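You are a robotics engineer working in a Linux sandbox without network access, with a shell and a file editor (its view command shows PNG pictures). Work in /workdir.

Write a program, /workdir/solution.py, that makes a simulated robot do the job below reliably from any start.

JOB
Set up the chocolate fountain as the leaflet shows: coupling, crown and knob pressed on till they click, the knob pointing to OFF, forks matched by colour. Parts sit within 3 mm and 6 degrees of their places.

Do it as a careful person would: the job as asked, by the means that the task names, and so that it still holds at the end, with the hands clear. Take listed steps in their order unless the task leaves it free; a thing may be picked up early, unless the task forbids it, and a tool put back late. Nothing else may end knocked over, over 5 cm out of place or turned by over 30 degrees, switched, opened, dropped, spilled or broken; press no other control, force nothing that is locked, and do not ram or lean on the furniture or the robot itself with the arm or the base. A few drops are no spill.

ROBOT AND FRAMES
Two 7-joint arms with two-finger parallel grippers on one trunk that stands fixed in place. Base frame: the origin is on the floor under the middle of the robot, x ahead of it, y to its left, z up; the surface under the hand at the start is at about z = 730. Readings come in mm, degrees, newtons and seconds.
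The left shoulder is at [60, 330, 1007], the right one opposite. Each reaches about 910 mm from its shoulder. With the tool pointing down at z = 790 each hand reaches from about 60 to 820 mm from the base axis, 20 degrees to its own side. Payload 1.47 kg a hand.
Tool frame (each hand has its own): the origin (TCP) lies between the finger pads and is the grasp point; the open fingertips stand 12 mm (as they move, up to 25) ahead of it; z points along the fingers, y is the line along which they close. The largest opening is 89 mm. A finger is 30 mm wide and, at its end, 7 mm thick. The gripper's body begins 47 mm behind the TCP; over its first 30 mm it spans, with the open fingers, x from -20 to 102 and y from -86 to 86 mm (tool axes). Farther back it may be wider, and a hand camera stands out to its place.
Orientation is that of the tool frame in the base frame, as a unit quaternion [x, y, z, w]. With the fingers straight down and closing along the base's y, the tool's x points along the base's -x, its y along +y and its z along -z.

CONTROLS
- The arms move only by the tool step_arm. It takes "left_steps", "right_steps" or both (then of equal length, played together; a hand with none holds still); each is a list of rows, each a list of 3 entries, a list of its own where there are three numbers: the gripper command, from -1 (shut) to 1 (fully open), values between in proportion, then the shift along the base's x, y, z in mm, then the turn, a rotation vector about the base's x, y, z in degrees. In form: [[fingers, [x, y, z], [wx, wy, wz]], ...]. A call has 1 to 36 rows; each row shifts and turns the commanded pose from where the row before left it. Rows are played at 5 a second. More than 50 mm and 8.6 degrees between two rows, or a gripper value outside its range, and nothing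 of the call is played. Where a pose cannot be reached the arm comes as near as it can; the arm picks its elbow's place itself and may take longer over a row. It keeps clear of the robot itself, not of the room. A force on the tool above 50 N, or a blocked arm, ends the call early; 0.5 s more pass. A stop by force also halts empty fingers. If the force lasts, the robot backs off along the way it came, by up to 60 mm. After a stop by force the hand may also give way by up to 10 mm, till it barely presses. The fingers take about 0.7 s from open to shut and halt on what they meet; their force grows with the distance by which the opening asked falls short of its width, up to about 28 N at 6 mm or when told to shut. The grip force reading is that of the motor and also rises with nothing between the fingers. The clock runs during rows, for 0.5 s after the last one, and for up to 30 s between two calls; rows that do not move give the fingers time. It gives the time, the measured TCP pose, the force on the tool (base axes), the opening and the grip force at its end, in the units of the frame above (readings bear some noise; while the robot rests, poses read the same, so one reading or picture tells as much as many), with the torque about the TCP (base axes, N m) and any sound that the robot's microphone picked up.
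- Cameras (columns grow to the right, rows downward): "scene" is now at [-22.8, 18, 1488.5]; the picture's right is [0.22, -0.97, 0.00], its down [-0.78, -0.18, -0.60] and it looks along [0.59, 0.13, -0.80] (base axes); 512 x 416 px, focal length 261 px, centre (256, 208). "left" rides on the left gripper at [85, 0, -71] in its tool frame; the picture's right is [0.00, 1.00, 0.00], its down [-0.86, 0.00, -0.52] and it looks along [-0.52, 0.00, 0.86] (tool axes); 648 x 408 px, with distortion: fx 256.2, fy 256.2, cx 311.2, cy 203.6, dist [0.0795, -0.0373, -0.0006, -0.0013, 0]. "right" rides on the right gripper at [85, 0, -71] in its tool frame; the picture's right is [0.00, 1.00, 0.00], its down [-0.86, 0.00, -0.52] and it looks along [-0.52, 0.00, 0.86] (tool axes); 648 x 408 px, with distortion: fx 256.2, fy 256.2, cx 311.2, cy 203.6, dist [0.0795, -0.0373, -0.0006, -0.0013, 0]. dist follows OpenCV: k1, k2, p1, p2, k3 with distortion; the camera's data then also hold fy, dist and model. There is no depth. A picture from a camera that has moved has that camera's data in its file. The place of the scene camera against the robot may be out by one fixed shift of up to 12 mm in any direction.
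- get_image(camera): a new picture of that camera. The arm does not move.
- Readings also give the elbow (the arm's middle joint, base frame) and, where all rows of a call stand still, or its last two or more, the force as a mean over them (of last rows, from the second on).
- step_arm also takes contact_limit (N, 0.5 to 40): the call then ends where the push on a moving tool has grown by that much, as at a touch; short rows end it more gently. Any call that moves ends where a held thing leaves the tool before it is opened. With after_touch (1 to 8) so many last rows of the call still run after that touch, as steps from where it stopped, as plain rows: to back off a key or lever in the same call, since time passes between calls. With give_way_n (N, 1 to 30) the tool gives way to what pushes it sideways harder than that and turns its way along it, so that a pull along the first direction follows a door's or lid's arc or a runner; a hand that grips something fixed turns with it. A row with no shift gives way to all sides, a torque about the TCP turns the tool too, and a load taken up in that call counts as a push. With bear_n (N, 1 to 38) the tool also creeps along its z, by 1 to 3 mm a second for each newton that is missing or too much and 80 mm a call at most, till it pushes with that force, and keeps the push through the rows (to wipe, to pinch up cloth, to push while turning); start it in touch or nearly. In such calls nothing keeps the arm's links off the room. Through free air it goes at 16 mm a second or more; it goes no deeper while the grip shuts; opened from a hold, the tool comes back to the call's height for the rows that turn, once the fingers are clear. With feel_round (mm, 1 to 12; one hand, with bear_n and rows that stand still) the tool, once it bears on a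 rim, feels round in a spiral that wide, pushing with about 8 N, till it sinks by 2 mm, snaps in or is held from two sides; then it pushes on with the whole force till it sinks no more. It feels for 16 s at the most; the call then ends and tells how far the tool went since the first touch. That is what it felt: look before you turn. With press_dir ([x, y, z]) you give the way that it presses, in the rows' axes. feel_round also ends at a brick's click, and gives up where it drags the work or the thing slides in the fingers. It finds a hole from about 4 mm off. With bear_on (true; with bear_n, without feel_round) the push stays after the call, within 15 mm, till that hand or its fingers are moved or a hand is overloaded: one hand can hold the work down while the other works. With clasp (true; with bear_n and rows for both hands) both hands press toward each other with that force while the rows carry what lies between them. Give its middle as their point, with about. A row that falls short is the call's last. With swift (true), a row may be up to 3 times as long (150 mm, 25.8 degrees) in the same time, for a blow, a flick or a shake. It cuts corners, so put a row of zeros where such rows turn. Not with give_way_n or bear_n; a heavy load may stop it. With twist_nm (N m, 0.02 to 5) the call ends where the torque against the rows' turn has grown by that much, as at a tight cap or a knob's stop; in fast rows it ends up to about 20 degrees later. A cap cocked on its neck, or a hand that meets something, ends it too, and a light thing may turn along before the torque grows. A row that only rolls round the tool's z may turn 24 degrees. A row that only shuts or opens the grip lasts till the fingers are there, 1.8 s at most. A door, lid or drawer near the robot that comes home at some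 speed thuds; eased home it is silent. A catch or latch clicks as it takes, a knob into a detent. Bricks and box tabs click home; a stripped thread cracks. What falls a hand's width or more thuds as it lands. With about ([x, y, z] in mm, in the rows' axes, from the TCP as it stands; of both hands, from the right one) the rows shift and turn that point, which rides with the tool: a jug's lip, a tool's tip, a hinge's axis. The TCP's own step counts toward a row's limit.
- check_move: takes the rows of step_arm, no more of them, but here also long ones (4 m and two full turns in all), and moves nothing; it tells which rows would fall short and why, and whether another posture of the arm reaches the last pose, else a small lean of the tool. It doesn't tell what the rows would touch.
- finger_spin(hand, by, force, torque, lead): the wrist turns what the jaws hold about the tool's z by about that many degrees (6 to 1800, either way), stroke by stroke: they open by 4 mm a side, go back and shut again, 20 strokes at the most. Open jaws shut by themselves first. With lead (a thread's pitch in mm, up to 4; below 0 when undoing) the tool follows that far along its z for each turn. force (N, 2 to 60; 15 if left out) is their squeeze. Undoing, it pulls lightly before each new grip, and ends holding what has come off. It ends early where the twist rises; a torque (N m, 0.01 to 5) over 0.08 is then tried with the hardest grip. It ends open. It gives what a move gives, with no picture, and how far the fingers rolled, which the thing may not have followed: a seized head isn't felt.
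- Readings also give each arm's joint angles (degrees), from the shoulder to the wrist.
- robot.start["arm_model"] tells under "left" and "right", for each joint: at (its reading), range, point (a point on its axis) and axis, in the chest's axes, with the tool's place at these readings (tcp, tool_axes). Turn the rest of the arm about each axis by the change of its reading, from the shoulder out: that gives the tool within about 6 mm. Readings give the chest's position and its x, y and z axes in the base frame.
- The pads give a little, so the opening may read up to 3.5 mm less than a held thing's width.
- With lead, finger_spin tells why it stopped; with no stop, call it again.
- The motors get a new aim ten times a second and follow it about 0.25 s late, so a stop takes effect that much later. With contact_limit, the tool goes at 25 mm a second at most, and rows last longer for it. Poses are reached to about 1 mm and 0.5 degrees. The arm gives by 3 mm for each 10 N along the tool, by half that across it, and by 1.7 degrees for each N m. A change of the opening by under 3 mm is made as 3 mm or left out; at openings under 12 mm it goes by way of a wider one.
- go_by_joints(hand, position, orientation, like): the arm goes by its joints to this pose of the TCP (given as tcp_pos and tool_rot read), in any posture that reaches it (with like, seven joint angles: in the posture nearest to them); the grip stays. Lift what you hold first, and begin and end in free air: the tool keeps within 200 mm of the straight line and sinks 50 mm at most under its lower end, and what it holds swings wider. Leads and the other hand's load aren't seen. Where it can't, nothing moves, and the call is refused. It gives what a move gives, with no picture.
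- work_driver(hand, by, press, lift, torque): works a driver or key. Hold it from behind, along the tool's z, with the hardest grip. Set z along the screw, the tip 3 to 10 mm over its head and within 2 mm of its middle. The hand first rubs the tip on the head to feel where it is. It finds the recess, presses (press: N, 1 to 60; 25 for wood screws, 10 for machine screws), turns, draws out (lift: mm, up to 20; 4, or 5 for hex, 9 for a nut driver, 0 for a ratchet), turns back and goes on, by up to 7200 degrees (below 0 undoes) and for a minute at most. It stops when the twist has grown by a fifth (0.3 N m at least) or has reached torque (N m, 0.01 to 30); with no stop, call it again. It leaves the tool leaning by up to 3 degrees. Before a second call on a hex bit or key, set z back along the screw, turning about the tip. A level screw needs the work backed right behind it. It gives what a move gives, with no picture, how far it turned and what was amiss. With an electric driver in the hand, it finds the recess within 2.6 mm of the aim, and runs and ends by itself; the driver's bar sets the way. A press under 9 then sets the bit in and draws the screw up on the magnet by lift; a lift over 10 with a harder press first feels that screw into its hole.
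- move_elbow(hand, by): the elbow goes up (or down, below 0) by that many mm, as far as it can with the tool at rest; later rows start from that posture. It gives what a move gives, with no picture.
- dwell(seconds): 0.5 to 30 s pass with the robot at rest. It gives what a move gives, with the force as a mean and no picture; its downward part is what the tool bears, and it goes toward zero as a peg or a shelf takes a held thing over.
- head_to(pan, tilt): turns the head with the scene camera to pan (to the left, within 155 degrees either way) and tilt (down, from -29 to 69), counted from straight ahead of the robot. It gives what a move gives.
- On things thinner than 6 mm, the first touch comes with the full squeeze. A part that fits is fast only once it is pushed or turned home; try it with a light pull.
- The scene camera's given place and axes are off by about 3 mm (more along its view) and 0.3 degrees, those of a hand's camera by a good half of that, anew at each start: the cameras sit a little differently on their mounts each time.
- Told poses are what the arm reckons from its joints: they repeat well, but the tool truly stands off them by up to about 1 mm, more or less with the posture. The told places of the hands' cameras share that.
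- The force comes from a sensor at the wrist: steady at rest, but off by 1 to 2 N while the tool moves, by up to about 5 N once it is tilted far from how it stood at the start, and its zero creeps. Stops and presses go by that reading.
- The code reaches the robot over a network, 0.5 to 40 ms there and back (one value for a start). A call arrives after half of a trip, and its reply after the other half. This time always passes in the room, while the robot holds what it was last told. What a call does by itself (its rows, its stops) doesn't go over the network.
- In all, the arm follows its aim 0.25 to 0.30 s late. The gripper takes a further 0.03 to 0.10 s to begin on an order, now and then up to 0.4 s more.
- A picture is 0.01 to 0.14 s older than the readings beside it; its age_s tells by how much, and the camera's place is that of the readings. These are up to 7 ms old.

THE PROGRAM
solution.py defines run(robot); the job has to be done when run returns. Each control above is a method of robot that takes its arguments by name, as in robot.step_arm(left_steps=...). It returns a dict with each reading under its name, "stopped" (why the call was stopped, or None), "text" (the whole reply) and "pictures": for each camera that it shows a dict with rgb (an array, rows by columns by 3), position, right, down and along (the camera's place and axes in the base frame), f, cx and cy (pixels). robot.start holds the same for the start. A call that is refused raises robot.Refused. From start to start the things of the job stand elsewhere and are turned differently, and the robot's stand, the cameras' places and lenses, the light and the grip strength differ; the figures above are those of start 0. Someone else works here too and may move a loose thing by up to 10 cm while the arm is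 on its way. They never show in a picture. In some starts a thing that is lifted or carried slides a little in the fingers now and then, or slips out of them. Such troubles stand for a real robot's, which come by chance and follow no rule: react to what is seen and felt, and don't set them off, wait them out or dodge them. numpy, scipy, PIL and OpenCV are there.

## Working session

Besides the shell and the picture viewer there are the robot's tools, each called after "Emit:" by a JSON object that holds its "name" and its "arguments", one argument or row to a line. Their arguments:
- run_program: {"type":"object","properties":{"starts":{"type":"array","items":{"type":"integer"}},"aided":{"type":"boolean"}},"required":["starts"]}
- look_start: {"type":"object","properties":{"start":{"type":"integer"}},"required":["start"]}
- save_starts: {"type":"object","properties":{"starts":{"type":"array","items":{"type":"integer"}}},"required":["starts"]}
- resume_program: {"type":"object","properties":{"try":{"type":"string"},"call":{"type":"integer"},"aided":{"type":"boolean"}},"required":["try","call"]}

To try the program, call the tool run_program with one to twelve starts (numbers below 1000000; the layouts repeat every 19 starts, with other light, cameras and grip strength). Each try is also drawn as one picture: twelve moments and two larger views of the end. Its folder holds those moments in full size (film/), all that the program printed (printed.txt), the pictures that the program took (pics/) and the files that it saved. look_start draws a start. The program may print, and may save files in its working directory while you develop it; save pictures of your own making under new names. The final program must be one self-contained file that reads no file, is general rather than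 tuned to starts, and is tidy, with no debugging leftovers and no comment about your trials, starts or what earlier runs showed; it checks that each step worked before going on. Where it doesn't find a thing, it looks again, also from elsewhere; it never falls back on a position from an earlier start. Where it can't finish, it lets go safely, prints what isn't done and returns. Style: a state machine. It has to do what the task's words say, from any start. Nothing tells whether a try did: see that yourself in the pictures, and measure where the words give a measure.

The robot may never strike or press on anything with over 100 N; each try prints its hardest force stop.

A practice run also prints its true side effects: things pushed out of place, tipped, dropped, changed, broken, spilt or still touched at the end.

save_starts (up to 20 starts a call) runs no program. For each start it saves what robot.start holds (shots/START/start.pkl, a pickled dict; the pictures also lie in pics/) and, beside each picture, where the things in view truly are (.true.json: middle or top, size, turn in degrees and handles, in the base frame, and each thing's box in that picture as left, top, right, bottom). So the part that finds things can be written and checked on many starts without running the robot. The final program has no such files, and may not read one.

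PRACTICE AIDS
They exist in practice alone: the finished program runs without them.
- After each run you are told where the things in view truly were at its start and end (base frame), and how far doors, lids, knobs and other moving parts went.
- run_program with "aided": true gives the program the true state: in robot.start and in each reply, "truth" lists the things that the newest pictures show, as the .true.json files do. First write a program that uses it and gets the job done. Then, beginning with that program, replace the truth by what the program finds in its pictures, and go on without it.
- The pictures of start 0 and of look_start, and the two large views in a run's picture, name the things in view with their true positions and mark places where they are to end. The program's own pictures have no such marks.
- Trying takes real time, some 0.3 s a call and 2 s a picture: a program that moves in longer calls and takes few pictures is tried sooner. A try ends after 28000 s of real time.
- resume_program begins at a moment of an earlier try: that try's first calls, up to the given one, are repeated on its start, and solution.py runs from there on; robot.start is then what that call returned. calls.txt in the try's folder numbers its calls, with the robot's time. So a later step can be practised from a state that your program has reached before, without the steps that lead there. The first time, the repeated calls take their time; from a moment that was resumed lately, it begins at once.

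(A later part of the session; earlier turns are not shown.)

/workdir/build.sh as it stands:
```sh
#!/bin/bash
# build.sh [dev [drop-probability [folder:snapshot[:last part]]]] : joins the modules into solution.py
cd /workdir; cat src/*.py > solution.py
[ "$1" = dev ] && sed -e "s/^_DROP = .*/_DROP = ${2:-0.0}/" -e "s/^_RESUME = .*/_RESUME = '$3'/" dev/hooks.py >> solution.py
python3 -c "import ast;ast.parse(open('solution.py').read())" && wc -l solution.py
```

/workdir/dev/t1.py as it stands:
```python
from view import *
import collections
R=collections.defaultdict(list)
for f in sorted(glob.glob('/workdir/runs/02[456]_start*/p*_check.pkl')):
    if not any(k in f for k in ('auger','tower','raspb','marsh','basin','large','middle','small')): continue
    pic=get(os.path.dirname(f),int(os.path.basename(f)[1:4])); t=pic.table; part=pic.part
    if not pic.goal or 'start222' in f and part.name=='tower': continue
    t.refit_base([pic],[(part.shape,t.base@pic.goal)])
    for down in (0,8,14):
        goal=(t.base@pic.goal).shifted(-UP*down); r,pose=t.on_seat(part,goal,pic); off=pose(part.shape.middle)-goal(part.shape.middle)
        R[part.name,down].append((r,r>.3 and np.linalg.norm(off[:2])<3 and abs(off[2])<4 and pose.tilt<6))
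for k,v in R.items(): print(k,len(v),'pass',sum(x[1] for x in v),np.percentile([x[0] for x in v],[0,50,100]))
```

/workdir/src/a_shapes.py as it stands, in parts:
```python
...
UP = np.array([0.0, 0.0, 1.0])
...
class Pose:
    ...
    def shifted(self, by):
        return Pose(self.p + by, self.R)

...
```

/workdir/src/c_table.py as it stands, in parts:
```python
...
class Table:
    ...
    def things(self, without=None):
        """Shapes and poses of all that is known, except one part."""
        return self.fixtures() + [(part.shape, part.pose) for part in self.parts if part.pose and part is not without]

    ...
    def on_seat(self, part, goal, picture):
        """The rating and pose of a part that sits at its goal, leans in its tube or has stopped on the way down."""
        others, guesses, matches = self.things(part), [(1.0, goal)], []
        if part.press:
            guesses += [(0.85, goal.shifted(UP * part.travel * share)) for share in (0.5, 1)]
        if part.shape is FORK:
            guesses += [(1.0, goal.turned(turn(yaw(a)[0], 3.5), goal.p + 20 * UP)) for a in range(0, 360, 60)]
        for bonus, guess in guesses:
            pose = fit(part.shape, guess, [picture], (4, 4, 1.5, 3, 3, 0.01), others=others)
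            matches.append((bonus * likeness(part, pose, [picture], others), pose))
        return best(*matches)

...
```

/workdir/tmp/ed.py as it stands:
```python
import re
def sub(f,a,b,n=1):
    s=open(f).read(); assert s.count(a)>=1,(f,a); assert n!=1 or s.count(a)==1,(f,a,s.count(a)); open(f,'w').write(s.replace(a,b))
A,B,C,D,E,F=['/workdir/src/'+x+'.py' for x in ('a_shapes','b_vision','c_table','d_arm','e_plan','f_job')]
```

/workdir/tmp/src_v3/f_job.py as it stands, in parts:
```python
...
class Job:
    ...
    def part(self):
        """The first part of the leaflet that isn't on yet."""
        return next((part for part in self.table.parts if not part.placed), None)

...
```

```bash
cd /workdir; cat src/a_shapes.py
```

```text
"""Sets up the chocolate fountain as its leaflet shows.

The hand cameras find each part by fitting its known shape to the edges in the pictures.
After a SURVEY of the table, a state machine takes the parts in the leaflet's order through
FIND, PICK, CARRY, SEAT and CHECK, with these states where they are needed:
    PUT_DOWN  to take a part anew with a better grasp, or to get it out of the way
    PRESS     to click a part on with the fingertips
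    DIAL      to turn the knob to OFF
    SEARCH    to look for a part that has been moved or has slipped
Lengths are in mm, angles in degrees, forces in N.
"""
import re
from contextlib import suppress
from dataclasses import dataclass, field
from enum import Enum, auto
from functools import cache, cached_property
from itertools import islice, permutations, product

import cv2
import numpy as np
from scipy.spatial.transform import Rotation

UP = np.array([0.0, 0.0, 1.0])
TABLE = 730.0
BOARD_HEIGHT = 10.0
LYING, OVERTURNED = 60.0, 150.0  # the tilts from which a part lies on its side or on its top


# ---------------------------------------------------------------- poses

def unit(v):
    v = np.asarray(v, float)
    return v / (np.linalg.norm(v, axis=-1, keepdims=True) + 1e-12)


def turn(axis, degrees):
    return Rotation.from_rotvec(unit(axis) * degrees, degrees=True).as_matrix()


def yaw(degrees):
    return turn(UP, degrees)


def pitch(degrees):
    return turn([0, 1, 0], degrees)


def angle_between(a, b):
    return np.degrees(np.arccos(np.clip(unit(a) @ unit(b), -1, 1)))


def turn_onto(a, b):
    """The shortest turn that takes direction a to direction b."""
    axis = np.cross(unit(a), unit(b))
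    return turn(axis if np.linalg.norm(axis) > 1e-9 else [0, 1, 0], angle_between(a, b))


def heading(v):
    return np.degrees(np.arctan2(v[1], v[0]))


def wrap(degrees):
    return (degrees + 180) % 360 - 180


class Pose:
    """A place p and axes R. Calling it takes points from its own frame to the outer one."""

    def __init__(self, p=(0, 0, 0), R=None):
        self.p = np.array(p, float)
        self.R = np.eye(3) if R is None else R

    def __call__(self, points):
        return np.asarray(points, float) @ self.R.T + self.p

    def __matmul__(self, other):
        return Pose(self(other.p), self.R @ other.R)

    def local(self, points):
        return (np.asarray(points, float) - self.p) @ self.R

    def inverse(self):
        return Pose(-self.p @ self.R, self.R.T)

    def shifted(self, by):
        return Pose(self.p + by, self.R)

    def turned(self, R, about):
        return Pose(about + R @ (self.p - about), R @ self.R)

    @property
    def axis(self):
        return self.R[:, 2]

    @property
    def tilt(self):
        return angle_between(self.axis, UP)


# ---------------------------------------------------------------- shapes

class Shape:
    """What fitting and planning ask of a solid, all in the solid's own frame."""

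    middle = np.zeros(3)
    reach = 0.0

    def distance(self, points):
        """Signed distance from each point to the surface."""
        raise NotImplementedError

    def edges(self, eye):
        """Points, tangents and weights of the edges that face the eye."""
        raise NotImplementedError

    def tops(self, pose, places):
        """The level of the posed solid's top over each place; far below where there is none."""
        points = places * [1, 1, 0] + UP * (pose(self.middle)[2] + self.reach)
        for _ in range(30):
            points[:, 2] -= np.maximum(self.distance(pose.local(points)), 0)
        return points[:, 2]

    def hides(self, points, eye):
        """For each point, whether the solid stands between it and the eye."""
        ray = unit(eye - points)
        nearest = ((self.middle - points) * ray).sum(1)
        miss = np.linalg.norm(points + nearest[:, None] * ray - self.middle, axis=1)
        near = np.flatnonzero((miss < self.reach) & (nearest > -self.reach))
        hidden = np.zeros(len(points), bool)
        travelled = np.maximum(nearest[near] - self.reach, 1.2)
        for _ in range(30):
            if not len(near):
                break
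            gap = self.distance(points[near] + travelled[:, None] * ray[near])
            hidden[near[gap < -0.3]] = True
            travelled = travelled + np.maximum(gap, 1.2)
            going = (gap >= -0.3) & (travelled < nearest[near] + self.reach)
            near, travelled = near[going], travelled[going]
        return hidden


class Lathe(Shape):
    """A solid of revolution about z, given by its (radius, height) section, anticlockwise."""

    CELL, MARGIN = 0.25, 12.0
    EDGE_POINTS, FACE_POINTS = 40, 12

    def __init__(self, *section):
        self.section = np.array(section, float)
        self.radius, self.height = self.section.max(0)
        self.middle = UP * self.height / 2
        self.reach = np.hypot(self.radius, self.height / 2)
        self.sides = np.roll(self.section, -1, 0) - self.section
        self.normals = unit(self.sides[:, ::-1] * [1, -1])

    @cached_property
    def distances(self):
        width = int((self.radius + self.MARGIN) / self.CELL)
        solid = np.zeros((int((self.height + 2 * self.MARGIN) / self.CELL), 2 * width), np.uint8)
        for side in (1, -1):
            corners = (self.section * [side, 1] + [0, self.MARGIN]) / self.CELL + [width, 0]
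            cv2.fillPoly(solid, [np.round(corners).astype(np.int32)], 1)
        outside, inside = (cv2.distanceTransform(m, cv2.DIST_L2, 5) for m in (1 - solid, solid))
        return (outside - np.maximum(inside - 1, 0))[:, width:] * self.CELL

    def distance(self, points):
        rows, columns = self.distances.shape
        r = np.hypot(points[..., 0], points[..., 1]) / self.CELL
        z = (points[..., 2] + self.MARGIN) / self.CELL
        i, j = np.clip(z, 0, rows - 1), np.minimum(r, columns - 1)
        beyond = np.hypot(z - i, r - j) * self.CELL
        return self.distances[(i + 0.5).astype(int), (j + 0.5).astype(int)] + beyond

    @cached_property
    def rims(self):
        """Points on the circular edges, their tangents and the normals of the faces at either side."""
        rows = []
        for k, (r, z) in enumerate(self.section):
            if r > 0:
                count = int(np.clip(2.2 * r, 12, 64))
                a = (np.arange(count) + k / 3) * 2 * np.pi / count
                out = np.c_[np.cos(a), np.sin(a), 0 * a]
                faces = [n[0] * out + n[1] * UP for n in self.normals[[k - 1, k]]]
                rows.append([r * out + z * UP, np.cross(UP, out), *faces])
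        return [np.vstack(column) for column in zip(*rows)]

    def edges(self, eye):
        points, tangents, before, after = self.rims
        front = [(face * (eye - points)).sum(1) > 0 for face in (before, after)]
        crease = np.clip(1.5 * (1 - (before * after).sum(1)), 0, 1) / 2
        weights = np.where(front[0] != front[1], 1.0, front[0] * crease)
        parts = [(points, tangents, weights)]
        bearing, away = np.arctan2(eye[1], eye[0]), np.hypot(eye[0], eye[1]) + 1e-9
        for (r, z), side, (outward, upward) in zip(self.section, self.sides, self.normals):
            cosine = (r - upward * (eye[2] - z) / max(outward, 1e-9)) / away
            if outward > 0.1 and abs(cosine) < 1:
                for a in bearing + np.arccos(cosine) * np.array([1, -1]):
                    out = np.array([np.cos(a), np.sin(a), 0])
                    start, run = r * out + z * UP, side[0] * out + side[1] * UP
                    across = np.linalg.norm(np.cross(run, unit(eye - start)))
                    parts.append(line(start, start + run, int(across / 2.5)))
        return joined(parts)

    @cached_property
    def skin(self):
        """Evenly spread surface points and their normals."""
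        area = np.cumsum(np.linalg.norm(self.sides, axis=1) * (self.section + self.sides / 2)[:, 0])
        share = np.interp((np.arange(400) + 0.5) / 400, np.r_[0, area / area[-1]], np.arange(len(area) + 1))
        k = share.astype(int)
        r, z = (self.section[k] + (share - k)[:, None] * self.sides[k]).T
        a = 2.39996 * np.arange(len(k))
        out = np.c_[np.cos(a), np.sin(a), 0 * a]
        return r[:, None] * out + z[:, None] * UP, self.normals[k, :1] * out + self.normals[k, 1:] * UP

    @cached_property
    def looks(self):
        """How it looks from 0, 5, ... 180 degrees off its axis toward x, counted from its middle.

        For each such eye, as columns: points on the visible edges, points a little along them, and points that face it.
        """
        looks = []
        for polar in range(0, 181, 5):
            eye = self.middle + 280 * pitch(polar)[:, 2]
            (points, tangents, weights), (skin, normals) = self.edges(eye), self.skin
            facing = np.maximum((normals * unit(eye - skin)).sum(1), 0) ** 4
            rim = drawn(weights * ~self.hides(points, eye), self.EDGE_POINTS)
            face = drawn(facing * ~self.hides(skin, eye), self.FACE_POINTS)
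            rows = np.vstack([points[rim], points[rim] + tangents[rim], skin[face]]) - self.middle
            looks.append(np.vstack([rows.T, np.ones(len(rows))]))
        return np.array(looks, np.float32)

    @cached_property
    def lying_tilts(self):
        """The tilts at which the solid can lie on its side: along the long sides of its hull."""
        hull = cv2.convexHull(self.section.astype(np.float32))[:, 0]
        sides = np.roll(hull, -1, 0) - hull
        return [90 - np.degrees(np.arctan2(dr, dz)) for dr, dz in sides if dz > 0.3 * self.height]

    def lowest(self, R):
        """The point that is lowest when the solid is turned by R."""
        points = np.outer(self.section[:, 0], -unit(R[2] * [1, 1, 0])) + np.outer(self.section[:, 1], UP)
        return points[(points @ R[2]).argmin()]

    def resting(self, middle, R, level):
        """The pose with its middle over the given one and its lowest point at the level."""
        return Pose([*(middle - R @ self.middle)[:2], level - R[2] @ self.lowest(R)], R)


class Block(Shape):
    """A box between two corners; only its top shows edges, short of the rounded corners."""

    def __init__(self, low, high):
        self.low, self.high = np.array(low, float), np.array(high, float)
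        self.middle, self.half = (self.low + self.high) / 2, (self.high - self.low) / 2
        self.reach = np.linalg.norm(self.half)

    def distance(self, points):
        over = np.abs(points - self.middle) - self.half
        return np.linalg.norm(np.maximum(over, 0), axis=-1) + np.minimum(over.max(-1), 0)

    def edges(self, eye):
        parts = []
        for k in (0, 1):
            along = np.eye(3)[1 - k] * max(self.half[1 - k] - 15, 5)
            for out in np.eye(3)[k] * [[1], [-1]]:
                top = self.middle + (out + UP) * self.half
                level = top - 2 * UP * self.half if out @ (eye - top) > 0 else top
                parts.append(line(level - along, level + along, int(self.half[1 - k] / 4)))
        return joined(parts)


class Group(Shape):
    """Several solids, each at its own place."""

    def __init__(self, *members):
        self.members = [(shape, np.array(place, float)) for shape, place in members]
        self.middle = self.members[0][0].middle + self.members[0][1]
        self.reach = max(np.linalg.norm(s.middle + p - self.middle) + s.reach for s, p in self.members)

    def distance(self, points):
        return np.min([shape.distance(points - place) for shape, place in self.members], axis=0)

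    def edges(self, eye):
        found = [(shape.edges(eye - place), place) for shape, place in self.members]
        return joined([(points + place, *rest) for (points, *rest), place in found])

    def hides(self, points, eye):
        return np.any([shape.hides(points - place, eye - place) for shape, place in self.members], axis=0)


def line(start, end, count):
    start, end = np.array(start, float), np.array(end, float)
    points = start + (np.arange(count)[:, None] + 0.5) / max(count, 1) * (end - start)
    return points, np.tile(unit(end - start), (count, 1)), np.ones(count)


def drawn(weights, count):
    """So many indices, spread evenly by weight."""
    return np.searchsorted(np.cumsum(weights), (np.arange(count) + 0.5) / count * weights.sum())


def joined(parts):
    points, tangents, weights = (np.concatenate(column) for column in zip(*parts))
    return points[weights > 0.1], tangents[weights > 0.1], weights[weights > 0.1]


# ---------------------------------------------------------------- the things of the job

def tier(rim, collar):
    knee = (rim + collar) / 2 + 1
    return Lathe((collar - 4, 15), (knee, 9), (rim - 2, 0), (rim, 0), (rim, 2.5), (knee, 13), (collar, 18),
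                 (collar, 26), (collar - 4, 26))


CUP = Lathe((0, 0), (23, 0), (27.5, 37), (24.8, 37), (24, 28), (0, 28))
FORK = Lathe((0, 0), (1.5, 0), (1.5, 73), (3, 73), (6, 80), (6, 117), (4, 121), (0, 121))
HANDLE = (74, 121)               # the coloured stretch of a fork
FORK_LYING = 88                  # its tilt on a level top
TUBE = Lathe((4.5, 20), (8, 20), (8, 62), (9.5, 62), (9.5, 72), (8, 72), (4.5, 67))
TUBES = [(12, 130), (50, 96), (50, -96), (12, -130)]
WELLS = [(-61.6, 113.3), (-61.6, -113.3)]
STEM = (-93, 0)
PEG = (0, -95, 0)                # where the auger stands on its board
RACK = 130                       # how far back on their board the forks stand
FORK_COLOURS = ("green", "blue", "yellow", "red")

# The base's frame stands on the table under the drive shaft: x to the back, y to the left.
BASE = Group((Block((-115, -150, 0), (70, 150, 20)), (0, 0, 0)),
             (Lathe((0, 20), (52, 20), (52, 66), (41, 66), (38.5, 63.5), (38.5, 60), (3.7, 60), (3.7, 72), (0, 72)),
              (0, 0, 0)),
             (Lathe((0, 20), (3, 20), (3, 31), (0, 31)), (*STEM, 0)),
             *[(Lathe((0, 19), (24.6, 19), (24.6, 20), (0, 20)), (*well, 0)) for well in WELLS],
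             *[(TUBE, (*tube, 0)) for tube in TUBES])
LEEWAY = Block((-155, -240, 0), (160, 240, 72))     # where its housing and tubes can be if it has been moved
TIER_BOARD = Group((Block((-155, -130, 0), (155, 130, BOARD_HEIGHT)), (0, 0, 0)))
FORK_BOARD = Group((Block((-155, -125, 0), (155, 125, BOARD_HEIGHT)), (0, 0, 0)),
                   (Block((-15, -112, 0), (15, 112, 40)), (RACK, 0, BOARD_HEIGHT)))
LEAFLET = Block((0, -225, 0), (100, 225, 335))


@dataclass(eq=False)
class Part:
    name: str
    shape: Lathe
    colour: str
    bands: list                  # where it may be gripped: lowest and highest level, and the width there
    seat: tuple                  # its origin when assembled, in the base's frame
    travel: float                # how far it slides down onto its seat
    press: tuple = None          # if it clicks on: the level of its top and the opening to press there with
    drag: float = 0.0            # the friction that it meets on the way down
    neck: float = np.inf         # its width above the bands, where the fingers catch it if it slides
    pose: Pose = None
    placed: bool = False
    host: "Part" = None          # for a fork that was in the way, the fork in whose tube it waits
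    ghosts: list = field(default_factory=list)      # places where a close look didn't show it

    def lose(self, place):
        """Notes that the part isn't at the place where it seemed to be."""
        self.ghosts.append(place)
        self.pose = None

    @property
    def middle(self):
        return self.pose(self.shape.middle)

    @property
    def target(self):
        return (self.host or self).seat

    @property
    def narrowest(self):
        return min(self.neck, *(width for _, _, width in self.bands))

    @property
    def lift(self):
        """How far it has to rise to be clear of what it stands on or in."""
        return 62.0 if self.shape is FORK else self.headroom + 3

    @property
    def headroom(self):
        """How far over the mouth of its seat it is brought; a cup breaks if it falls far."""
        return 12.0 if self.shape is CUP else 25.0 + self.sag

    @property
    def sag(self):
        """How much lower than it seems it may hang; a tall part shows end on, so that a slide is hard to see."""
        return 20.0 if self.shape.height > 100 else 0.0

    @property
    def hover(self):
        return self.travel + self.headroom

    @property
    def most_short(self):
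        """How far above its seat it may be let go."""
        return self.travel / 2 if self.press else 2.0

    @property
    def most_left(self):
        """How far above its seat it may seem to stop without having caught on something."""
        return self.travel - 3 if self.press else 35.0 if self.shape is FORK else 6.0

    @property
    def most_off(self):
        """How far its middle may seem to be from its place; a fork leans in its tube."""
        return 6.0 if self.shape is FORK else 3.0


def parts_of_leaflet():
    """The parts in the order in which the leaflet puts them on."""
    knob = Lathe((0, 0), (14.4, 0), (14.4, 17), (13.6, 18), (0, 18))
    coupling = Lathe((0, 12), (4.2, 12), (4.2, 2), (6.3, 0), (10.5, 0), (10.5, 14), (3.6, 14), (3.6, 28), (0, 28))
    basin = Lathe((12, 0), (38, 0), (38, 6), (78, 27), (78, 39), (75, 39), (74, 29), (37, 9), (37, 4.5), (29, 4.5),
                  (29, 19), (26, 17), (26, 4.5), (12, 4.5))
    auger = Lathe((0, 0), (11, 0), (11, 100), (5, 100), (5, 106), (2.7, 112), (0, 112))
    tower = Lathe((14.5, 0), (25, 0), (25, 47), (22, 47), (22, 76), (19, 76), (19, 105), (16, 105), (16, 125),
                  (12.5, 125), (12.5, 2))
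    crown = Lathe((18.5, 0), (20, 0), (20, 9), (22.4, 9), (22.4, 18), (15, 18), (12, 15), (12, 9), (16.5, 9), (16.5, 2))
    return [
        Part("knob", knob, "white", [(0, 18, 28.8)], (*STEM, 20), 11, press=(18, 0)),
        Part("coupling", coupling, "black", [(0, 14, 21)], (0, 0, 60), 12, press=(28, 0), drag=8, neck=7),
        Part("basin", basin, "steel", [(7, 19, 58)], (0, 0, 60), 28),
        Part("auger", auger, "white", [(55, 100, 22)], (0, 0, 74), 14, neck=7),
        Part("tower", tower, "steel", [(105, 125, 32), (76, 105, 38)], (0, 0, 64.5), 122),
        Part("large tier", tier(58, 26.5), "steel", [(18, 26, 53)], (0, 0, 96.5), 93),
        Part("middle tier", tier(48, 23.5), "steel", [(18, 26, 47)], (0, 0, 125), 65),
        Part("small tier", tier(38, 20.5), "steel", [(18, 26, 41)], (0, 0, 153.5), 36),
        Part("crown", crown, "steel", [(9, 18, 44.8)], (0, 0, 181.5), 8, press=(18, 30)),
        Part("raspberries", CUP, "any", [(25, 37, 55)], (*WELLS[0], 9), 11),
        Part("marshmallows", CUP, "any", [(25, 37, 55)], (*WELLS[1], 9), 11),
        *[Part(f"{colour} fork", FORK, colour, [(82, 117, 12), (30, 72, 6)], None, 52) for colour in FORK_COLOURS],
    ]
```

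```bash
cd /workdir; cat src/e_plan.py; cat dev/hooks.py; cat dev/runfake.sh
```

```text
# ---------------------------------------------------------------- planning grasps

PLAY = 12.0                      # how much wider than a part the fingers open round it
AZIMUTHS = np.arange(0, 360, 15)


@dataclass
class Grasp:
    tool: Pose                   # in the part's frame
    width: float
    cost: float
    short: float = 0.0           # how far above its place the part has to be let go


@dataclass
class Plan:
    arm: Arm
    grasp: Grasp
    goal: Pose
    cost: float
    relay: bool = False          # whether the goal is only a place to take the part anew from


def pad_cover(tool, width, low, high, doubt):
    """How many mm of the part's axis, between two levels, lie well within the pads if it is off by the doubt."""
    axis = corners([-doubt, doubt], [0], np.arange(low + 0.5, high)).reshape(2, -1, 3)
    x, _, z = np.moveaxis(tool.local(axis), -1, 0)
    over = np.abs(np.dstack([x, z - fingertip(width) + 18.5])) - [11, 14.5]
    inside = 4 - np.linalg.norm(np.maximum(over, 0), axis=-1) - np.minimum(over.max(-1), 0)
    return np.clip(inside / 4, 0, 1).sum(1).min()


def pad_corners(R, width):
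    """The centres of the fingertips' rounded corners, from the TCP."""
    return corners([-11, 11], [0], [fingertip(width) - 4]) @ R.T


def upright_tools(low, high, width):
    """Tool poses from above, with the pads as well centred on the band as they can be."""
    for lean in (-35, -20, -10, 0, 10, 20, 30, 37, 45, 52):
        R = tool_axes(0, lean)
        ends, offsets = pad_corners(R, width), np.arange(-24, 24, 1.5)
        for bottom in np.arange(low - 6, high - 5, max((high - low) / 6, 1.5)):
            tools = [Pose([x, 0, bottom + 4 - ends[:, 2].min()], R) for x in offsets]
            covers = np.array([pad_cover(tool, width, low, high, 2.5) for tool in tools])
            k = np.argmax(covers - 1e-3 * np.abs(offsets + ends[:, 0].mean()))
            yield tools[k], lean, covers[k], 0.0


def sideways_tools(low, high, width):
    """Tool poses from the side, with the fingertips past the axis but short of the far side, or well past a wire."""
    thin = width < 9
    pasts = (11, 7, 3.5) if thin else np.arange(min(width / 2 - 2.2, 15), 2, -max(width / 8, 2.5))[:3]
    for lean in (-60, -50, 50, 55, 60, 70, 80, 95, 110, 125, 135):
        R = tool_axes(0, lean)
        ends, side = pad_corners(R, width), np.sign(lean)
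        for bottom in np.arange(low - 6, high - 5, max((high - low) / 4, 2.4)):
            for past in pasts:
                tool = Pose([side * (past - 4 - (side * ends[:, 0]).max()), 0, bottom + 4 - ends[:, 2].min()], R)
                cover = pad_cover(tool, width, low, high, 1) * (past / 22 if thin else 1)
                yield tool, lean, cover, max(0.0, 2 - bottom)


def overturned_tools(low, high, width):
    """Tool poses for a part that is upside down: from the side, or from above as if it were upright."""
    yield from sideways_tools(low, high, width)
    over = Pose(UP * (low + high), pitch(180))
    for tool, lean, *rest in upright_tools(low, high, width):
        yield over @ tool, lean, *rest


@cache
def grasps_for(part, tools):
    """The ways to hold a part between the pads, the firmest first; the closing line is across its axis."""
    grasps, itself = [], [(part.shape, Pose())]
    for low, high, width in part.bands:
        for tool, lean, cover, short in tools(low, high, width):
            gaps = [clearance(*placed_balls([tool], rows), itself, -np.inf)[0]
                    for rows in (finger_balls(width + 2), finger_balls(width + PLAY), BODY)]
            if cover >= 2 and gaps[0] > 0.3 and gaps[1] > 0.8 and gaps[2] > 4:
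                awkward = min(((lean - 28) / 25) ** 2, 7) + short / 4
                grasps.append(Grasp(tool, width, 12 / cover + awkward, short))
    return sorted(grasps, key=lambda grasp: grasp.cost)


def way_out(tool):
    """The direction nearest to straight up in which open fingers leave a part."""
    return unit(UP - tool.R[:, 1] * tool.R[2, 1])


def stay_costs(arm, tools, openings, rise, things):
    """For each pose, what it costs to come down to it from this far up and to work the fingers there."""
    costs = arm.strain(tools)
    costs = np.maximum(costs, arm.strain([tool.shifted(UP * rise) for tool in tools]))
    fingers = np.vstack([finger_balls(opening) for opening in openings])
    for height in (0, 15, 40, 75):
        left = np.flatnonzero(np.isfinite(costs))
        if len(left):
            poses = [tools[k].shifted(way_out(tools[k]) * height) for k in left]
            near, far = clearance(*placed_balls(poses, fingers), things), clearance(*arm.body_balls(poses), things)
            cost = 1.5 * ramp(near, 6, 1) ** 2 + 2 * ramp(far, 25, 4) ** 2
            costs[left] += np.where((near > 1) & (far > 4), cost, np.inf)
    return costs


def best_plan(arms, part, pose, goals, things, rise, most_short, limit=30.0):
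    """The cheapest way to take a part from a pose to one of the goals, or None; the first arm is preferred."""
    lying, standing = pose.tilt > LYING, goals[0].tilt < 45
    ways = overturned_tools if pose.tilt > OVERTURNED else sideways_tools if lying else upright_tools
    top = heading(pose.R[2]) + 180 if pose.tilt > 3 else 0
    spins = [Pose(R=yaw(top + a)) for a in AZIMUTHS]
    found = Plan(None, None, None, limit)
    for grasp in grasps_for(part, ways):
        if grasp.cost >= found.cost:
            break
        short = grasp.short * standing
        if short > most_short or standing and grasp.tool.axis[2] > -0.1:
            continue
        openings = (grasp.width, grasp.width + PLAY)
        holds = [hold for hold in (spin @ grasp.tool for spin in spins)
                 if (pose @ hold).axis[2] < -0.3 and (not lying or abs((pose @ hold).R[2, 1]) < 0.55)]
        for rank, arm in enumerate(arms if holds else []):
            picks = rank + stay_costs(arm, [pose @ hold for hold in holds], openings, 90, things)
            picks += [(pose @ hold).R[2, 1] ** 2 * (12 if lying else 2) for hold in holds]
            usable = [k for k in np.argsort(picks) if grasp.cost + picks[k] < found.cost]
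            pairs = [(k, goal) for k in usable[:24 // len(goals) + 2] for goal in goals]
            if pairs:
                tools = [goal.shifted(UP * short) @ holds[k] for k, goal in pairs]
                costs = grasp.cost + stay_costs(arm, tools, openings, rise, things)
                costs += [picks[k] + degrees_apart(pose @ holds[k], tool) / 200 + 12 * tool.R[2, 1] ** 2
                          for (k, _), tool in zip(pairs, tools)]
                if costs.min() < found.cost:
                    k, goal = pairs[costs.argmin()]
                    found = Plan(arm, Grasp(holds[k], grasp.width, grasp.cost, short), goal, costs.min())
    return found if found.arm else None


def relay_plan(arms, part, goals, table):
    """The cheapest way to put a part down so that it can then be taken to one of the goals, or None.

    Where the fingertips reach below a lying part, it is let go a little over the table.
    """
    things, shape, plans = table.obstacles(part), part.shape, []
    stands = [[np.eye(3)]] if shape.height < 6 * shape.radius else []
    tilts = sorted(shape.lying_tilts, key=lambda tilt: abs(tilt - part.pose.tilt)) if part.pose.tilt > LYING else []
    lies = [[yaw(a) @ pitch(tilt) for a in range(0, 360, 45)] for tilt in tilts]
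    for drop, spot in product((0, 9) if lies else [0], table.free_spots(part)):
        for turns in stands + lies:
            for rest in (shape.resting(spot, R, spot[2]) for R in turns):
                second = best_plan(arms, part, rest, goals, things, part.hover + 15, part.most_short, 13)
                spins = [rest.shifted(UP * drop) @ Pose(R=yaw(a)) for a in AZIMUTHS]
                first = second and best_plan(arms, part, part.pose, spins, things, 60, 6)
                if first:
                    plans.append(Plan(first.arm, first.grasp, first.goal, first.cost + second.cost, relay=True))
            if plans:
                return min(plans, key=lambda plan: plan.cost)
    return None


def in_the_way(arms, part, goals, table):
    """The nearest loose part that keeps the hand from taking this one to its place, or None."""
    loose = [other for other in table.parts if other.pose and other is not part and not (other.placed or other.host)]
    fixed = [thing for thing in table.obstacles(part) if all(thing[1] is not other.pose for other in loose)]
    plan = best_plan(arms, part, part.pose, goals, fixed, part.hover + 15, part.most_short)
    for other in sorted(loose, key=lambda other: np.linalg.norm(other.pose.p - part.pose.p)) if plan else []:
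        tools, width = [pose @ plan.grasp.tool for pose in (part.pose, plan.goal)], plan.grasp.width
        if np.isinf(stay_costs(plan.arm, tools, (width, width + PLAY), 0, [(other.shape, other.pose)])).any():
            return other
    return None


def low_routes(arm, part, held, width, start, goal, table):
    """The few lowest and straightest ways that take a held part round the things rather than over them."""
    things, load = table.obstacles(part), loaded_balls(part, held, width)
    inland, aside = table.grid[table.inland(15)][::3, :2], unit(np.cross(UP, goal.p - start.p))
    offsets = sorted(product(range(-270, 271, 30), repeat=2), key=lambda pair: np.hypot(*pair))

    def roomy(poses):
        return arm.room(poses, things, load).min() > 0.7 * part.headroom

    def ways_at(height):
        first, last = (pose.shifted(UP * (height - pose.p[2])) for pose in (start, goal))
        path = arm.level_path(first, last)[1]
        for early, late in offsets:
            vias = [path[k].shifted(aside * by) for k, by in ((4, early), (12, (early + late) / 2), (19, late))]
            overhang = max(np.linalg.norm(inland - via(held.p)[:2], axis=1).min() for via in vias)
            if overhang < 10 and roomy(vias) and roomy(steps_along([first, *vias, last])):
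                yield [start, first, *vias, last, goal]

    return (way for rise in (0, 10) for way in islice(ways_at(max(start.p[2], goal.p[2]) + rise), 8))


def press_plan(arms, at_hand, part, things):
    """The arm and the pose in which the fingertips just touch a part's top."""
    level, opening = part.press
    options = []
    for lean in (0, 15, 30, 45):
        for azimuth in AZIMUTHS:
            R = tool_axes(azimuth, lean)
            ends = pad_corners(R, opening)
            lowest = ends[ends[:, 2].argmin()] if lean else ends.mean(0)
            options.append((lean, Pose(part.pose(UP * level) + UP * 4 - lowest, R)))
    leans, tools = zip(*options)
    plans = [(cost + lean / 10 + 3 * (arm is not at_hand), arm, tool) for arm in arms
             for cost, lean, tool in zip(stay_costs(arm, tools, [opening], 60, things), leans, tools)]
    cost, arm, tool = min(plans, key=lambda plan: plan[0])
    if not np.isfinite(cost):
        raise OutOfReach("its top can't be reached")
    return arm, tool




# ================================================================ DEV HOOKS (not part of the final program)
import pickle as _pk, time as _tm, traceback as _tb
np.set_printoptions(suppress=True, precision=1, linewidth=200)
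_D = dict(n=0, job=None, truth=None, t0=_tm.time(), state='')
_NAME={'knob':'control knob','coupling':'drive coupling','basin':'fountain basin','auger':'fountain auger','tower':'fountain tower','crown':'fountain crown','raspberries':'cup of raspberries','marshmallows':'cup of marshmallows'}
_LOG = open('log.txt', 'w')
_print = print
def _log(*a): _print(*a, file=_LOG, flush=True)
def print(*a): _log('>>>', *a); _print(*a, flush=True)
class _Spy:
    def __init__(s, r): s._r = r; s.start = r.start; s.Refused = r.Refused; s.time = 0; s.calls = 0
    def __getattr__(s, name):
        f = getattr(s._r, name)
        def call(**k):
            s.calls += 1
            try: rep = f(**k)
            except s._r.Refused as e: _log('   REFUSED', name, e); raise
            if name == 'get_image': _D['truth'] = rep.get('truth'); return rep
            s.time = rep.get('time', s.time)
            ex = [l for l in rep['text'].split('\n') if not l.startswith(('left_','right_','time','chest','head','left joints','right joints','stops so far','hardest'))]
            h = k.get('hand') or ('left' if 'left_steps' in k else 'right')
            opts = {a: b for a, b in k.items() if 'steps' not in a and a not in ('hand','position','orientation','like')}
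            if h + '_tcp_pos' in rep:
                line = f"   #{s.calls} {s.time:.0f}s {name[:4]} {h[0]} {opts or ''} p{np.array(rep[h+'_tcp_pos'])} F{np.array(rep[h+'_wrist_force'])} o{rep[h+'_opening']} j{np.round(rep[h+'_joint angles']).astype(int).tolist()} {[e.replace('the force on the tool changed by as much as was asked; the commanded pose now lies on the row','TOUCH@').split('@')[0][:150] for e in ex] or ''}"
                if ex or opts: _log(line)
                _D['moves'].write(line + '\n'); _D['moves'].flush()
            else: _log('   ', name, rep['text'][:300])
            return rep
        return call
_shot = Arm.shot
def _shot2(self):
    sh = _shot(self); j = _D['job']; _D['n'] += 1
    d = dict(sh[0]); d['rgb'] = cv2.imencode('.png', d['rgb'])[1]
    _pk.dump(dict(data=d, tool=(sh[1].p, sh[1].R), opening=sh[2], cal=(self.calibration.shift, self.calibration.warmth), side=self.side, truth=_D['truth'],
                  base=j.table.base and (j.table.base.p, j.table.base.R), boards=[(p.p, p.R) for _, p in j.table.boards], held=j.held and (j.held.p, j.held.R), goal=j.goal and (j.goal.p, j.goal.R),
                  parts=[(p.name, p.pose and (p.pose.p, p.pose.R), p.placed, p.seat) for p in j.table.parts], part=j.part and j.part.name),
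             open(f"p{_D['n']:03d}_{(j.part.name if j.part else 'end').replace(' ','')[:6]}_{_D['state']}.pkl", 'wb'))
    return sh
Arm.shot = _shot2
def _err(part, pose):
    if pose is None: return 'None'
    c = pose(part.shape.middle); o = f'{c} t{pose.tilt:.1f}'
    T = [t for t in _D['truth'] or [] if t['name'] == _NAME.get(part.name, 'fondue fork' if 'fork' in part.name else part.name)]
    if T:
        t = min(T, key=lambda t: np.linalg.norm(c - t['centre'])); o += f" err{c - t['centre']} tt{t['tilt']}"
    return o
def _berr(b):
    T = [t for t in _D['truth'] or [] if t['name'] == 'fountain base']
    return f'base{b.p} {heading(b.R[:,0]):.1f}' + (f" err{(b(BASE.middle)-T[0]['centre'])[:2]}" if T else '')
def _snapshot(j, state):
    e = lambda p: p and (p.p, p.R); t = j.table; pl = j.plan
    return dict(state=state, base=e(t.base), boards=[e(p) for _, p in t.boards], top=np.packbits(t.top), part=t.parts.index(j.part), arm=j.arm and j.arm.side,
                parts=[(e(p.pose), p.placed, p.seat, p.host and t.parts.index(p.host), p.ghosts) for p in t.parts],
                plan=pl and (pl.arm.side, e(pl.grasp.tool), pl.grasp.width, pl.grasp.short, e(pl.goal), pl.cost, pl.relay), poses={k: e(getattr(j, k)) for k in ('held', 'goal', 'origin')},
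                plain={k: v for k, v in vars(j).items() if isinstance(v, (bool, int, float, np.ndarray, np.bool_)) or k == 'last_seen'},
                arms=[(a.calibration.shift, a.calibration.warmth, a.asked, [e(p) for p in a.shunned], a.posture, a.opening) for a in j.arms])
def _restore(j, d):
    P = lambda x: x and Pose(*x); t = j.table; arm = {a.side: a for a in j.arms}
    t.base = P(d['base']); t.boards = [(s, P(b)) for s, b in zip((FORK_BOARD, TIER_BOARD), d['boards'])]; t.top = np.unpackbits(d['top'])[:t.top.size].reshape(t.top.shape) > 0
    for p, (pose, placed, seat, host, ghosts) in zip(t.parts, d['parts']): p.pose, p.placed, p.seat, p.host, p.ghosts = P(pose), placed, seat, host and t.parts[host], ghosts
    j.part = t.parts[d['part']]; j.arm = arm.get(d['arm']); vars(j).update(d['plain']); vars(j).update({k: P(v) for k, v in d['poses'].items()}); pl = d['plan']
    j.plan = pl and Plan(arm[pl[0]], Grasp(P(pl[1]), pl[2], 0, pl[3]), P(pl[4]), pl[5], pl[6])
    for a, (sh, w, asked, shun, q, o) in zip(j.arms, d['arms']): a.calibration, a.asked, a.shunned = Calibration(sh, w), asked, [P(x) for x in shun]
    return State[d['state'].upper()]
def _wrap(name):
    f = getattr(Job, name)
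    def g(self, *a, **k):
        part = self.part
        if name in [s.name.lower() for s in State]:
            _D['state'] = name
            _pk.dump(_snapshot(self, name), open(f"s{_D['spy'].calls:03d}_{name}.pkl", 'wb'))
            _log(f"{name.upper()} {part and part.name} [#{_D['spy'].calls} p{_D['n']} {_D['spy'].time:.0f}s real {_tm.time()-_D['t0']:.0f}s]")
        goal, clicked = self.goal, self.clicked
        r = f(self, *a, **k)
        if name == 'survey':
            _log('  ', _berr(self.table.base), [p.p[:2] for _, p in self.table.boards], [a.calibration for a in self.arms])
            _log('  ', '; '.join(f'{p.name} {p.pose(p.shape.middle).round().astype(int)} t{p.pose.tilt:.0f}' if p.pose else p.name + ' NONE' for p in self.table.parts if not p.placed))
        if name == 'search': _log('  ', _err(part, part.pose))
        if name == 'find' and r is State.PICK:
            pl = self.plan; a, b = part.pose @ pl.grasp.tool, pl.goal @ pl.grasp.tool
            _log('  ', _err(part, part.pose), f'plan {pl.arm.side} c{pl.cost:.1f} lean{np.degrees(np.arcsin(pl.grasp.tool.R[2,0])):.0f} az{heading(a.R[:,0]):.0f}>{heading(b.R[:,0]):.0f} short{pl.grasp.short:.1f}' + ('' if self.goal else f' RELAY to {pl.goal.p} t{pl.goal.tilt:.0f}'))
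        if name == 'pick' and self.held: _log('  ', _err(part, part.pose), 'open', self.arm.opening, 'held', self.held(part.shape.middle), self.held.axis * 57.3)
        if name == 'take_aim': _log('   aim held', self.held(part.shape.middle), self.held.axis * 57.3, _err(part, self.arm.pose @ self.held), _berr(self.table.base))
        if name == 'height_left': _log(f'   left {r:.1f}')
        if name == 'check':
            T = _D['truth'] or []; b = self.table.base
            _log('   goal', _err(part, b @ goal), 'clicked', clicked, r, [(t['foot_top_z'], t['yaw']) for t in T if t['name'] == _NAME.get(part.name, part.name)])
        return r
    setattr(Job, name, g)
for _n in [s.name.lower() for s in State if s is not State.DONE] + ['take_aim', 'height_left']: _wrap(_n)
def _logged(name):
    f = getattr(Table, name)
    def g(self, part, *a):
        t0 = _tm.time(); r = f(self, part, *a)
        if name != 'search' or _D['state'] != 'survey' or r[0] < .4: _log(f'   {name} {part.name} {r[0]:.2f}', _err(part, r[1]), f'{_tm.time()-t0:.0f}s')
        return r
    setattr(Table, name, g)
_logged('search'); _logged('recognise')
_refit = Table.refit_base
def _refit2(self, pictures, more):
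    old = self.base; r = _refit(self, pictures, more)
    if not r: _log('   BASE MOVED', self.base.p - old.p, _berr(self.base))
    return r
Table.refit_base = _refit2
_on_seat = Table.on_seat
def _on_seat2(self, part, goal, picture):
    r = _on_seat(self, part, goal, picture)
    _log(f'   on_seat {r[0]:.2f} off{r[1](part.shape.middle) - goal(part.shape.middle)} t{r[1].tilt:.1f}')
    return r
Table.on_seat = _on_seat2
# fault injection: the fingers open for a moment somewhere on the way
_DROP = 0.0
_RESUME = ''
_play = Arm.play
def _play2(self, rows, **o):
    j = _D['job']
    if _DROP and j and j.held and not o and _D['state'] in ('pick', 'carry') and self.asked == 0:
        left = _D['drops'].get(j.part.name, 1e9)
        if left < len(rows):
            del _D['drops'][j.part.name]
            if left: _play(self, rows[:left])
            _log(f'   INJECTED DROP of {j.part.name} at {(self.pose @ j.held).p}')
            self.asked = min(j.plan.grasp.width + 8, 89); _play(self, [(s * .5, w * .5) for s, w in rows[left:left + 2]] + [STILL]); self.grip(0)
            self.reply['stopped'] = 'injected drop'
            return False
        if left < 1e8: _D['drops'][j.part.name] -= len(rows)
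    return _play(self, rows, **o)
Arm.play = _play2
_carry, _seat = Job.carry, Job.seat
_JOG = 0.0
def _carry2(self):
    by = _D['jogs'].pop(self.part.name, None)
    if by is not None:
        t = self.table; t.base = t.base.shifted(by); _log('   INJECTED BASE ERROR', by)
        for p in t.parts:
            if p.placed: p.pose = p.pose.shifted(by)
    if _DROP and self.part.name == 'knob' and _D.pop('askew', None): _D['goal'] = self.goal; self.goal = self.goal @ Pose(R=yaw(_D['by'])); _log('   INJECTED ASKEW', _D['by'])
    return _carry(self)
def _seat2(self):
    try: return _seat(self)
    finally: self.goal = _D.pop('goal', self.goal)
Job.carry, Job.seat = _carry2, _seat2
def run(robot):
    _rng = np.random.default_rng(int(abs(robot.start['left_tcp_pos'][0] * 1000 + robot.start['right_tcp_pos'][1] * 10)))
    _D['drops'] = {p.name: int(_rng.integers(2, 32)) for p in parts_of_leaflet() if _rng.random() < _DROP}
    _D['askew'], _D['by'] = 'knob' not in _D['drops'], _rng.choice([-7, -5, 5, 7])
    _D['jogs'] = {p.name: yaw(_rng.uniform(0, 360))[0] * _rng.uniform(15, 100) for p in parts_of_leaflet() if _rng.random() < _JOG and p.name != 'knob'}
    _log('drops', _D['drops'], 'jogs', _D['jogs'])
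    _D['moves'] = open('moves.txt', 'w'); _D['spy'] = spy = _Spy(robot)
    if _RESUME:
        folder, name, _D['stop'] = (_RESUME + ':').split(':')[:3]; now = spy.start; spy.start = _pk.load(open(f'/workdir/runs/{folder}/first.pkl', 'rb'))
    _pk.dump({k: v for k, v in spy.start.items() if k != 'pictures'}, open('first.pkl', 'wb'))
    _D['job'] = job = Job(spy)
    if _RESUME:
        d = _pk.load(open(f'/workdir/runs/{folder}/{name}.pkl', 'rb')); first = _restore(job, d); spy.calls = int(name[1:4])
        for a in job.arms: a.reply = now if 'left_tcp_pos' in now else robot.dwell(seconds=.5)
        def once(): del job.survey; return first
        job.survey = once
        if _D['stop']:
            nxt = job.next_part
            job.next_part = lambda: State.DONE if job.part.name.startswith(_D['stop']) and job.part.placed else nxt()
    try: job.run()
    except Exception: print(_tb.format_exc()[-700:])
    print(f"END robot {spy.time:.0f}s real {_tm.time()-_D['t0']:.0f}s calls {spy.calls} pics {_D['n']}")
#!/bin/bash
# runfake.sh seed : all 19 layouts on two processes
cd /workdir/dev; export OMP_NUM_THREADS=1
timeout 560 python3 tfake.py $(for k in 0 1 2 3 4 5 6 7 8 9; do echo $k:$1; done) > ../tmp/f1.txt 2>&1 &
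timeout 560 python3 tfake.py $(for k in 10 11 12 13 14 15 16 17 18; do echo $k:$1; done) > ../tmp/f2.txt 2>&1; wait; cat ../tmp/f1.txt ../tmp/f2.txt | cut -c1-330
```

```bash
cd /workdir; mkdir -p tmp/src_v11; cp src/*.py tmp/src_v11/; cd tmp; python3 - <<'E'
from ed import *
sub(C,'''        others, guesses, matches = self.things(part), [(1.0, goal)], []
        if part.press:
            guesses += [(0.85, goal.shifted(UP * part.travel * share)) for share in (0.5, 1)]
''','''        others, guesses, matches = self.things(part), [(1.0, goal)], []
        heights = (part.travel / 2, part.travel) if part.press else (7, 14)
        guesses += [(0.85, goal.shifted(UP * height)) for height in heights]
''')
E
cd ..; ./build.sh; cd dev; cat view.py | head -60; OMP_NUM_THREADS=1 timeout 550 python3 t1.py
```

```text
2279 solution.py
from core import *
NAME={'knob':'control knob','coupling':'drive coupling','basin':'fountain basin','auger':'fountain auger','tower':'fountain tower','crown':'fountain crown','raspberries':'cup of raspberries','marshmallows':'cup of marshmallows'}
def P(x): return x and Pose(*x)
def rundir(r):
    return r if os.path.isdir(r) else sorted(glob.glob(f'/workdir/runs/{int(r.split("_")[0]):03d}_start{r.split("_")[1] if "_" in r else "*"}'))[0]
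def get(r,n,cal=None):
    f=glob.glob(f'{rundir(r)}/p{n:03d}_*.pkl')[0]; d=pickle.load(open(f,'rb')); data=dict(d['data']); data['rgb']=cv2.imdecode(data['rgb'],1)
    pic=Picture(data,Pose(*d['tool']),d['opening'],cal or Calibration(*d['cal'])); pic.d=d; pic.name=os.path.basename(f)[:-4]; pic.truth=d['truth']; pic.data=data
    tb=Table(); tb.base=P(d['base']); tb.boards=[(s,P(b)) for s,b in zip((FORK_BOARD,TIER_BOARD),d['boards'])]
    for p,(n_,pose,placed,seat) in zip(tb.parts,d['parts']): p.pose,p.placed,p.seat=P(pose),placed,seat
    pic.table=tb; pic.part=next((p for p in tb.parts if p.name==d['part']),None); pic.held=P(d['held']); pic.goal=P(d['goal'])
    return pic
def true_for(pic,part,near=None):
    T=[t for t in pic.truth or [] if t['name']==NAME.get(part.name,'fondue fork' if 'fork' in part.name else part.name)]
    return min(T,key=lambda t:np.linalg.norm(np.array(t['centre'])-(near if near is not None else 0)),default=None)
if __name__=='__main__':
    # view.py run mode cols n n n ...   mode: f(ull) p(lain full) c(rop with overlay) r(aw crop)
    r,mode,cols=sys.argv[1],sys.argv[2],int(sys.argv[3]); ims=[]
    for n in sys.argv[4:]:
        rr=r
        if ':' in n: rr,n=n.split(':')
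        pic=get(rr,int(n)); part=pic.part; items=[]
        pose=pic.tool@pic.held if pic.held else part and part.pose
        if pose: items.append((part.shape,pose))
        if mode in 'fp':
            if pic.table.base: items.append((BASE,pic.table.base))
            ims.append(overlay(pic,items if mode=='f' else [],(0,0,648,408),1 if cols<3 else .7,label=pic.name))
        else:
            c=pic.project(pose(part.shape.middle)); rad=min(part.shape.reach*256/np.linalg.norm(pic.eye-pose(part.shape.middle))*1.3+14,200)
            ims.append(overlay(pic,items if mode=='c' else [],(c[0]-rad,c[1]-rad,c[0]+rad,c[1]+rad),160/rad,label=pic.name))
    mont(ims,'/workdir/tmp/a.png',cols,1)
('basin', 0) 15 pass 15 [0.58 0.67 0.73]
('basin', 8) 15 pass 0 [0.49 0.57 0.61]
('basin', 14) 15 pass 0 [0.49 0.57 0.62]
('auger', 0) 15 pass 15 [0.54 0.59 0.64]
('auger', 8) 15 pass 7 [0.48 0.52 0.65]
('auger', 14) 15 pass 2 [0.46 0.5  0.59]
('tower', 0) 14 pass 14 [0.49 0.56 0.65]
('tower', 8) 14 pass 7 [0.44 0.49 0.58]
('tower', 14) 14 pass 1 [0.42 0.48 0.56]
('large tier', 0) 14 pass 14 [0.65 0.71 0.76]
('large tier', 8) 14 pass 1 [0.55 0.6  0.67]
('large tier', 14) 14 pass 0 [0.55 0.6  0.64]
('middle tier', 0) 14 pass 14 [0.56 0.61 0.68]
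('middle tier', 8) 14 pass 3 [0.48 0.53 0.58]
('middle tier', 14) 14 pass 0 [0.48 0.52 0.57]
('small tier', 0) 14 pass 14 [0.46 0.55 0.61]
('small tier', 8) 14 pass 12 [0.48 0.52 0.56]
('small tier', 14) 14 pass 2 [0.41 0.47 0.53]
('raspberries', 0) 14 pass 14 [0.76 0.79 0.81]
('raspberries', 8) 14 pass 0 [0.64 0.67 0.71]
('raspberries', 14) 14 pass 0 [0.65 0.67 0.69]
('marshmallows', 0) 13 pass 13 [0.75 0.79 0.81]
('marshmallows', 8) 13 pass 0 [0.63 0.67 0.71]
('marshmallows', 14) 13 pass 0 [0.64 0.67 0.68]
```

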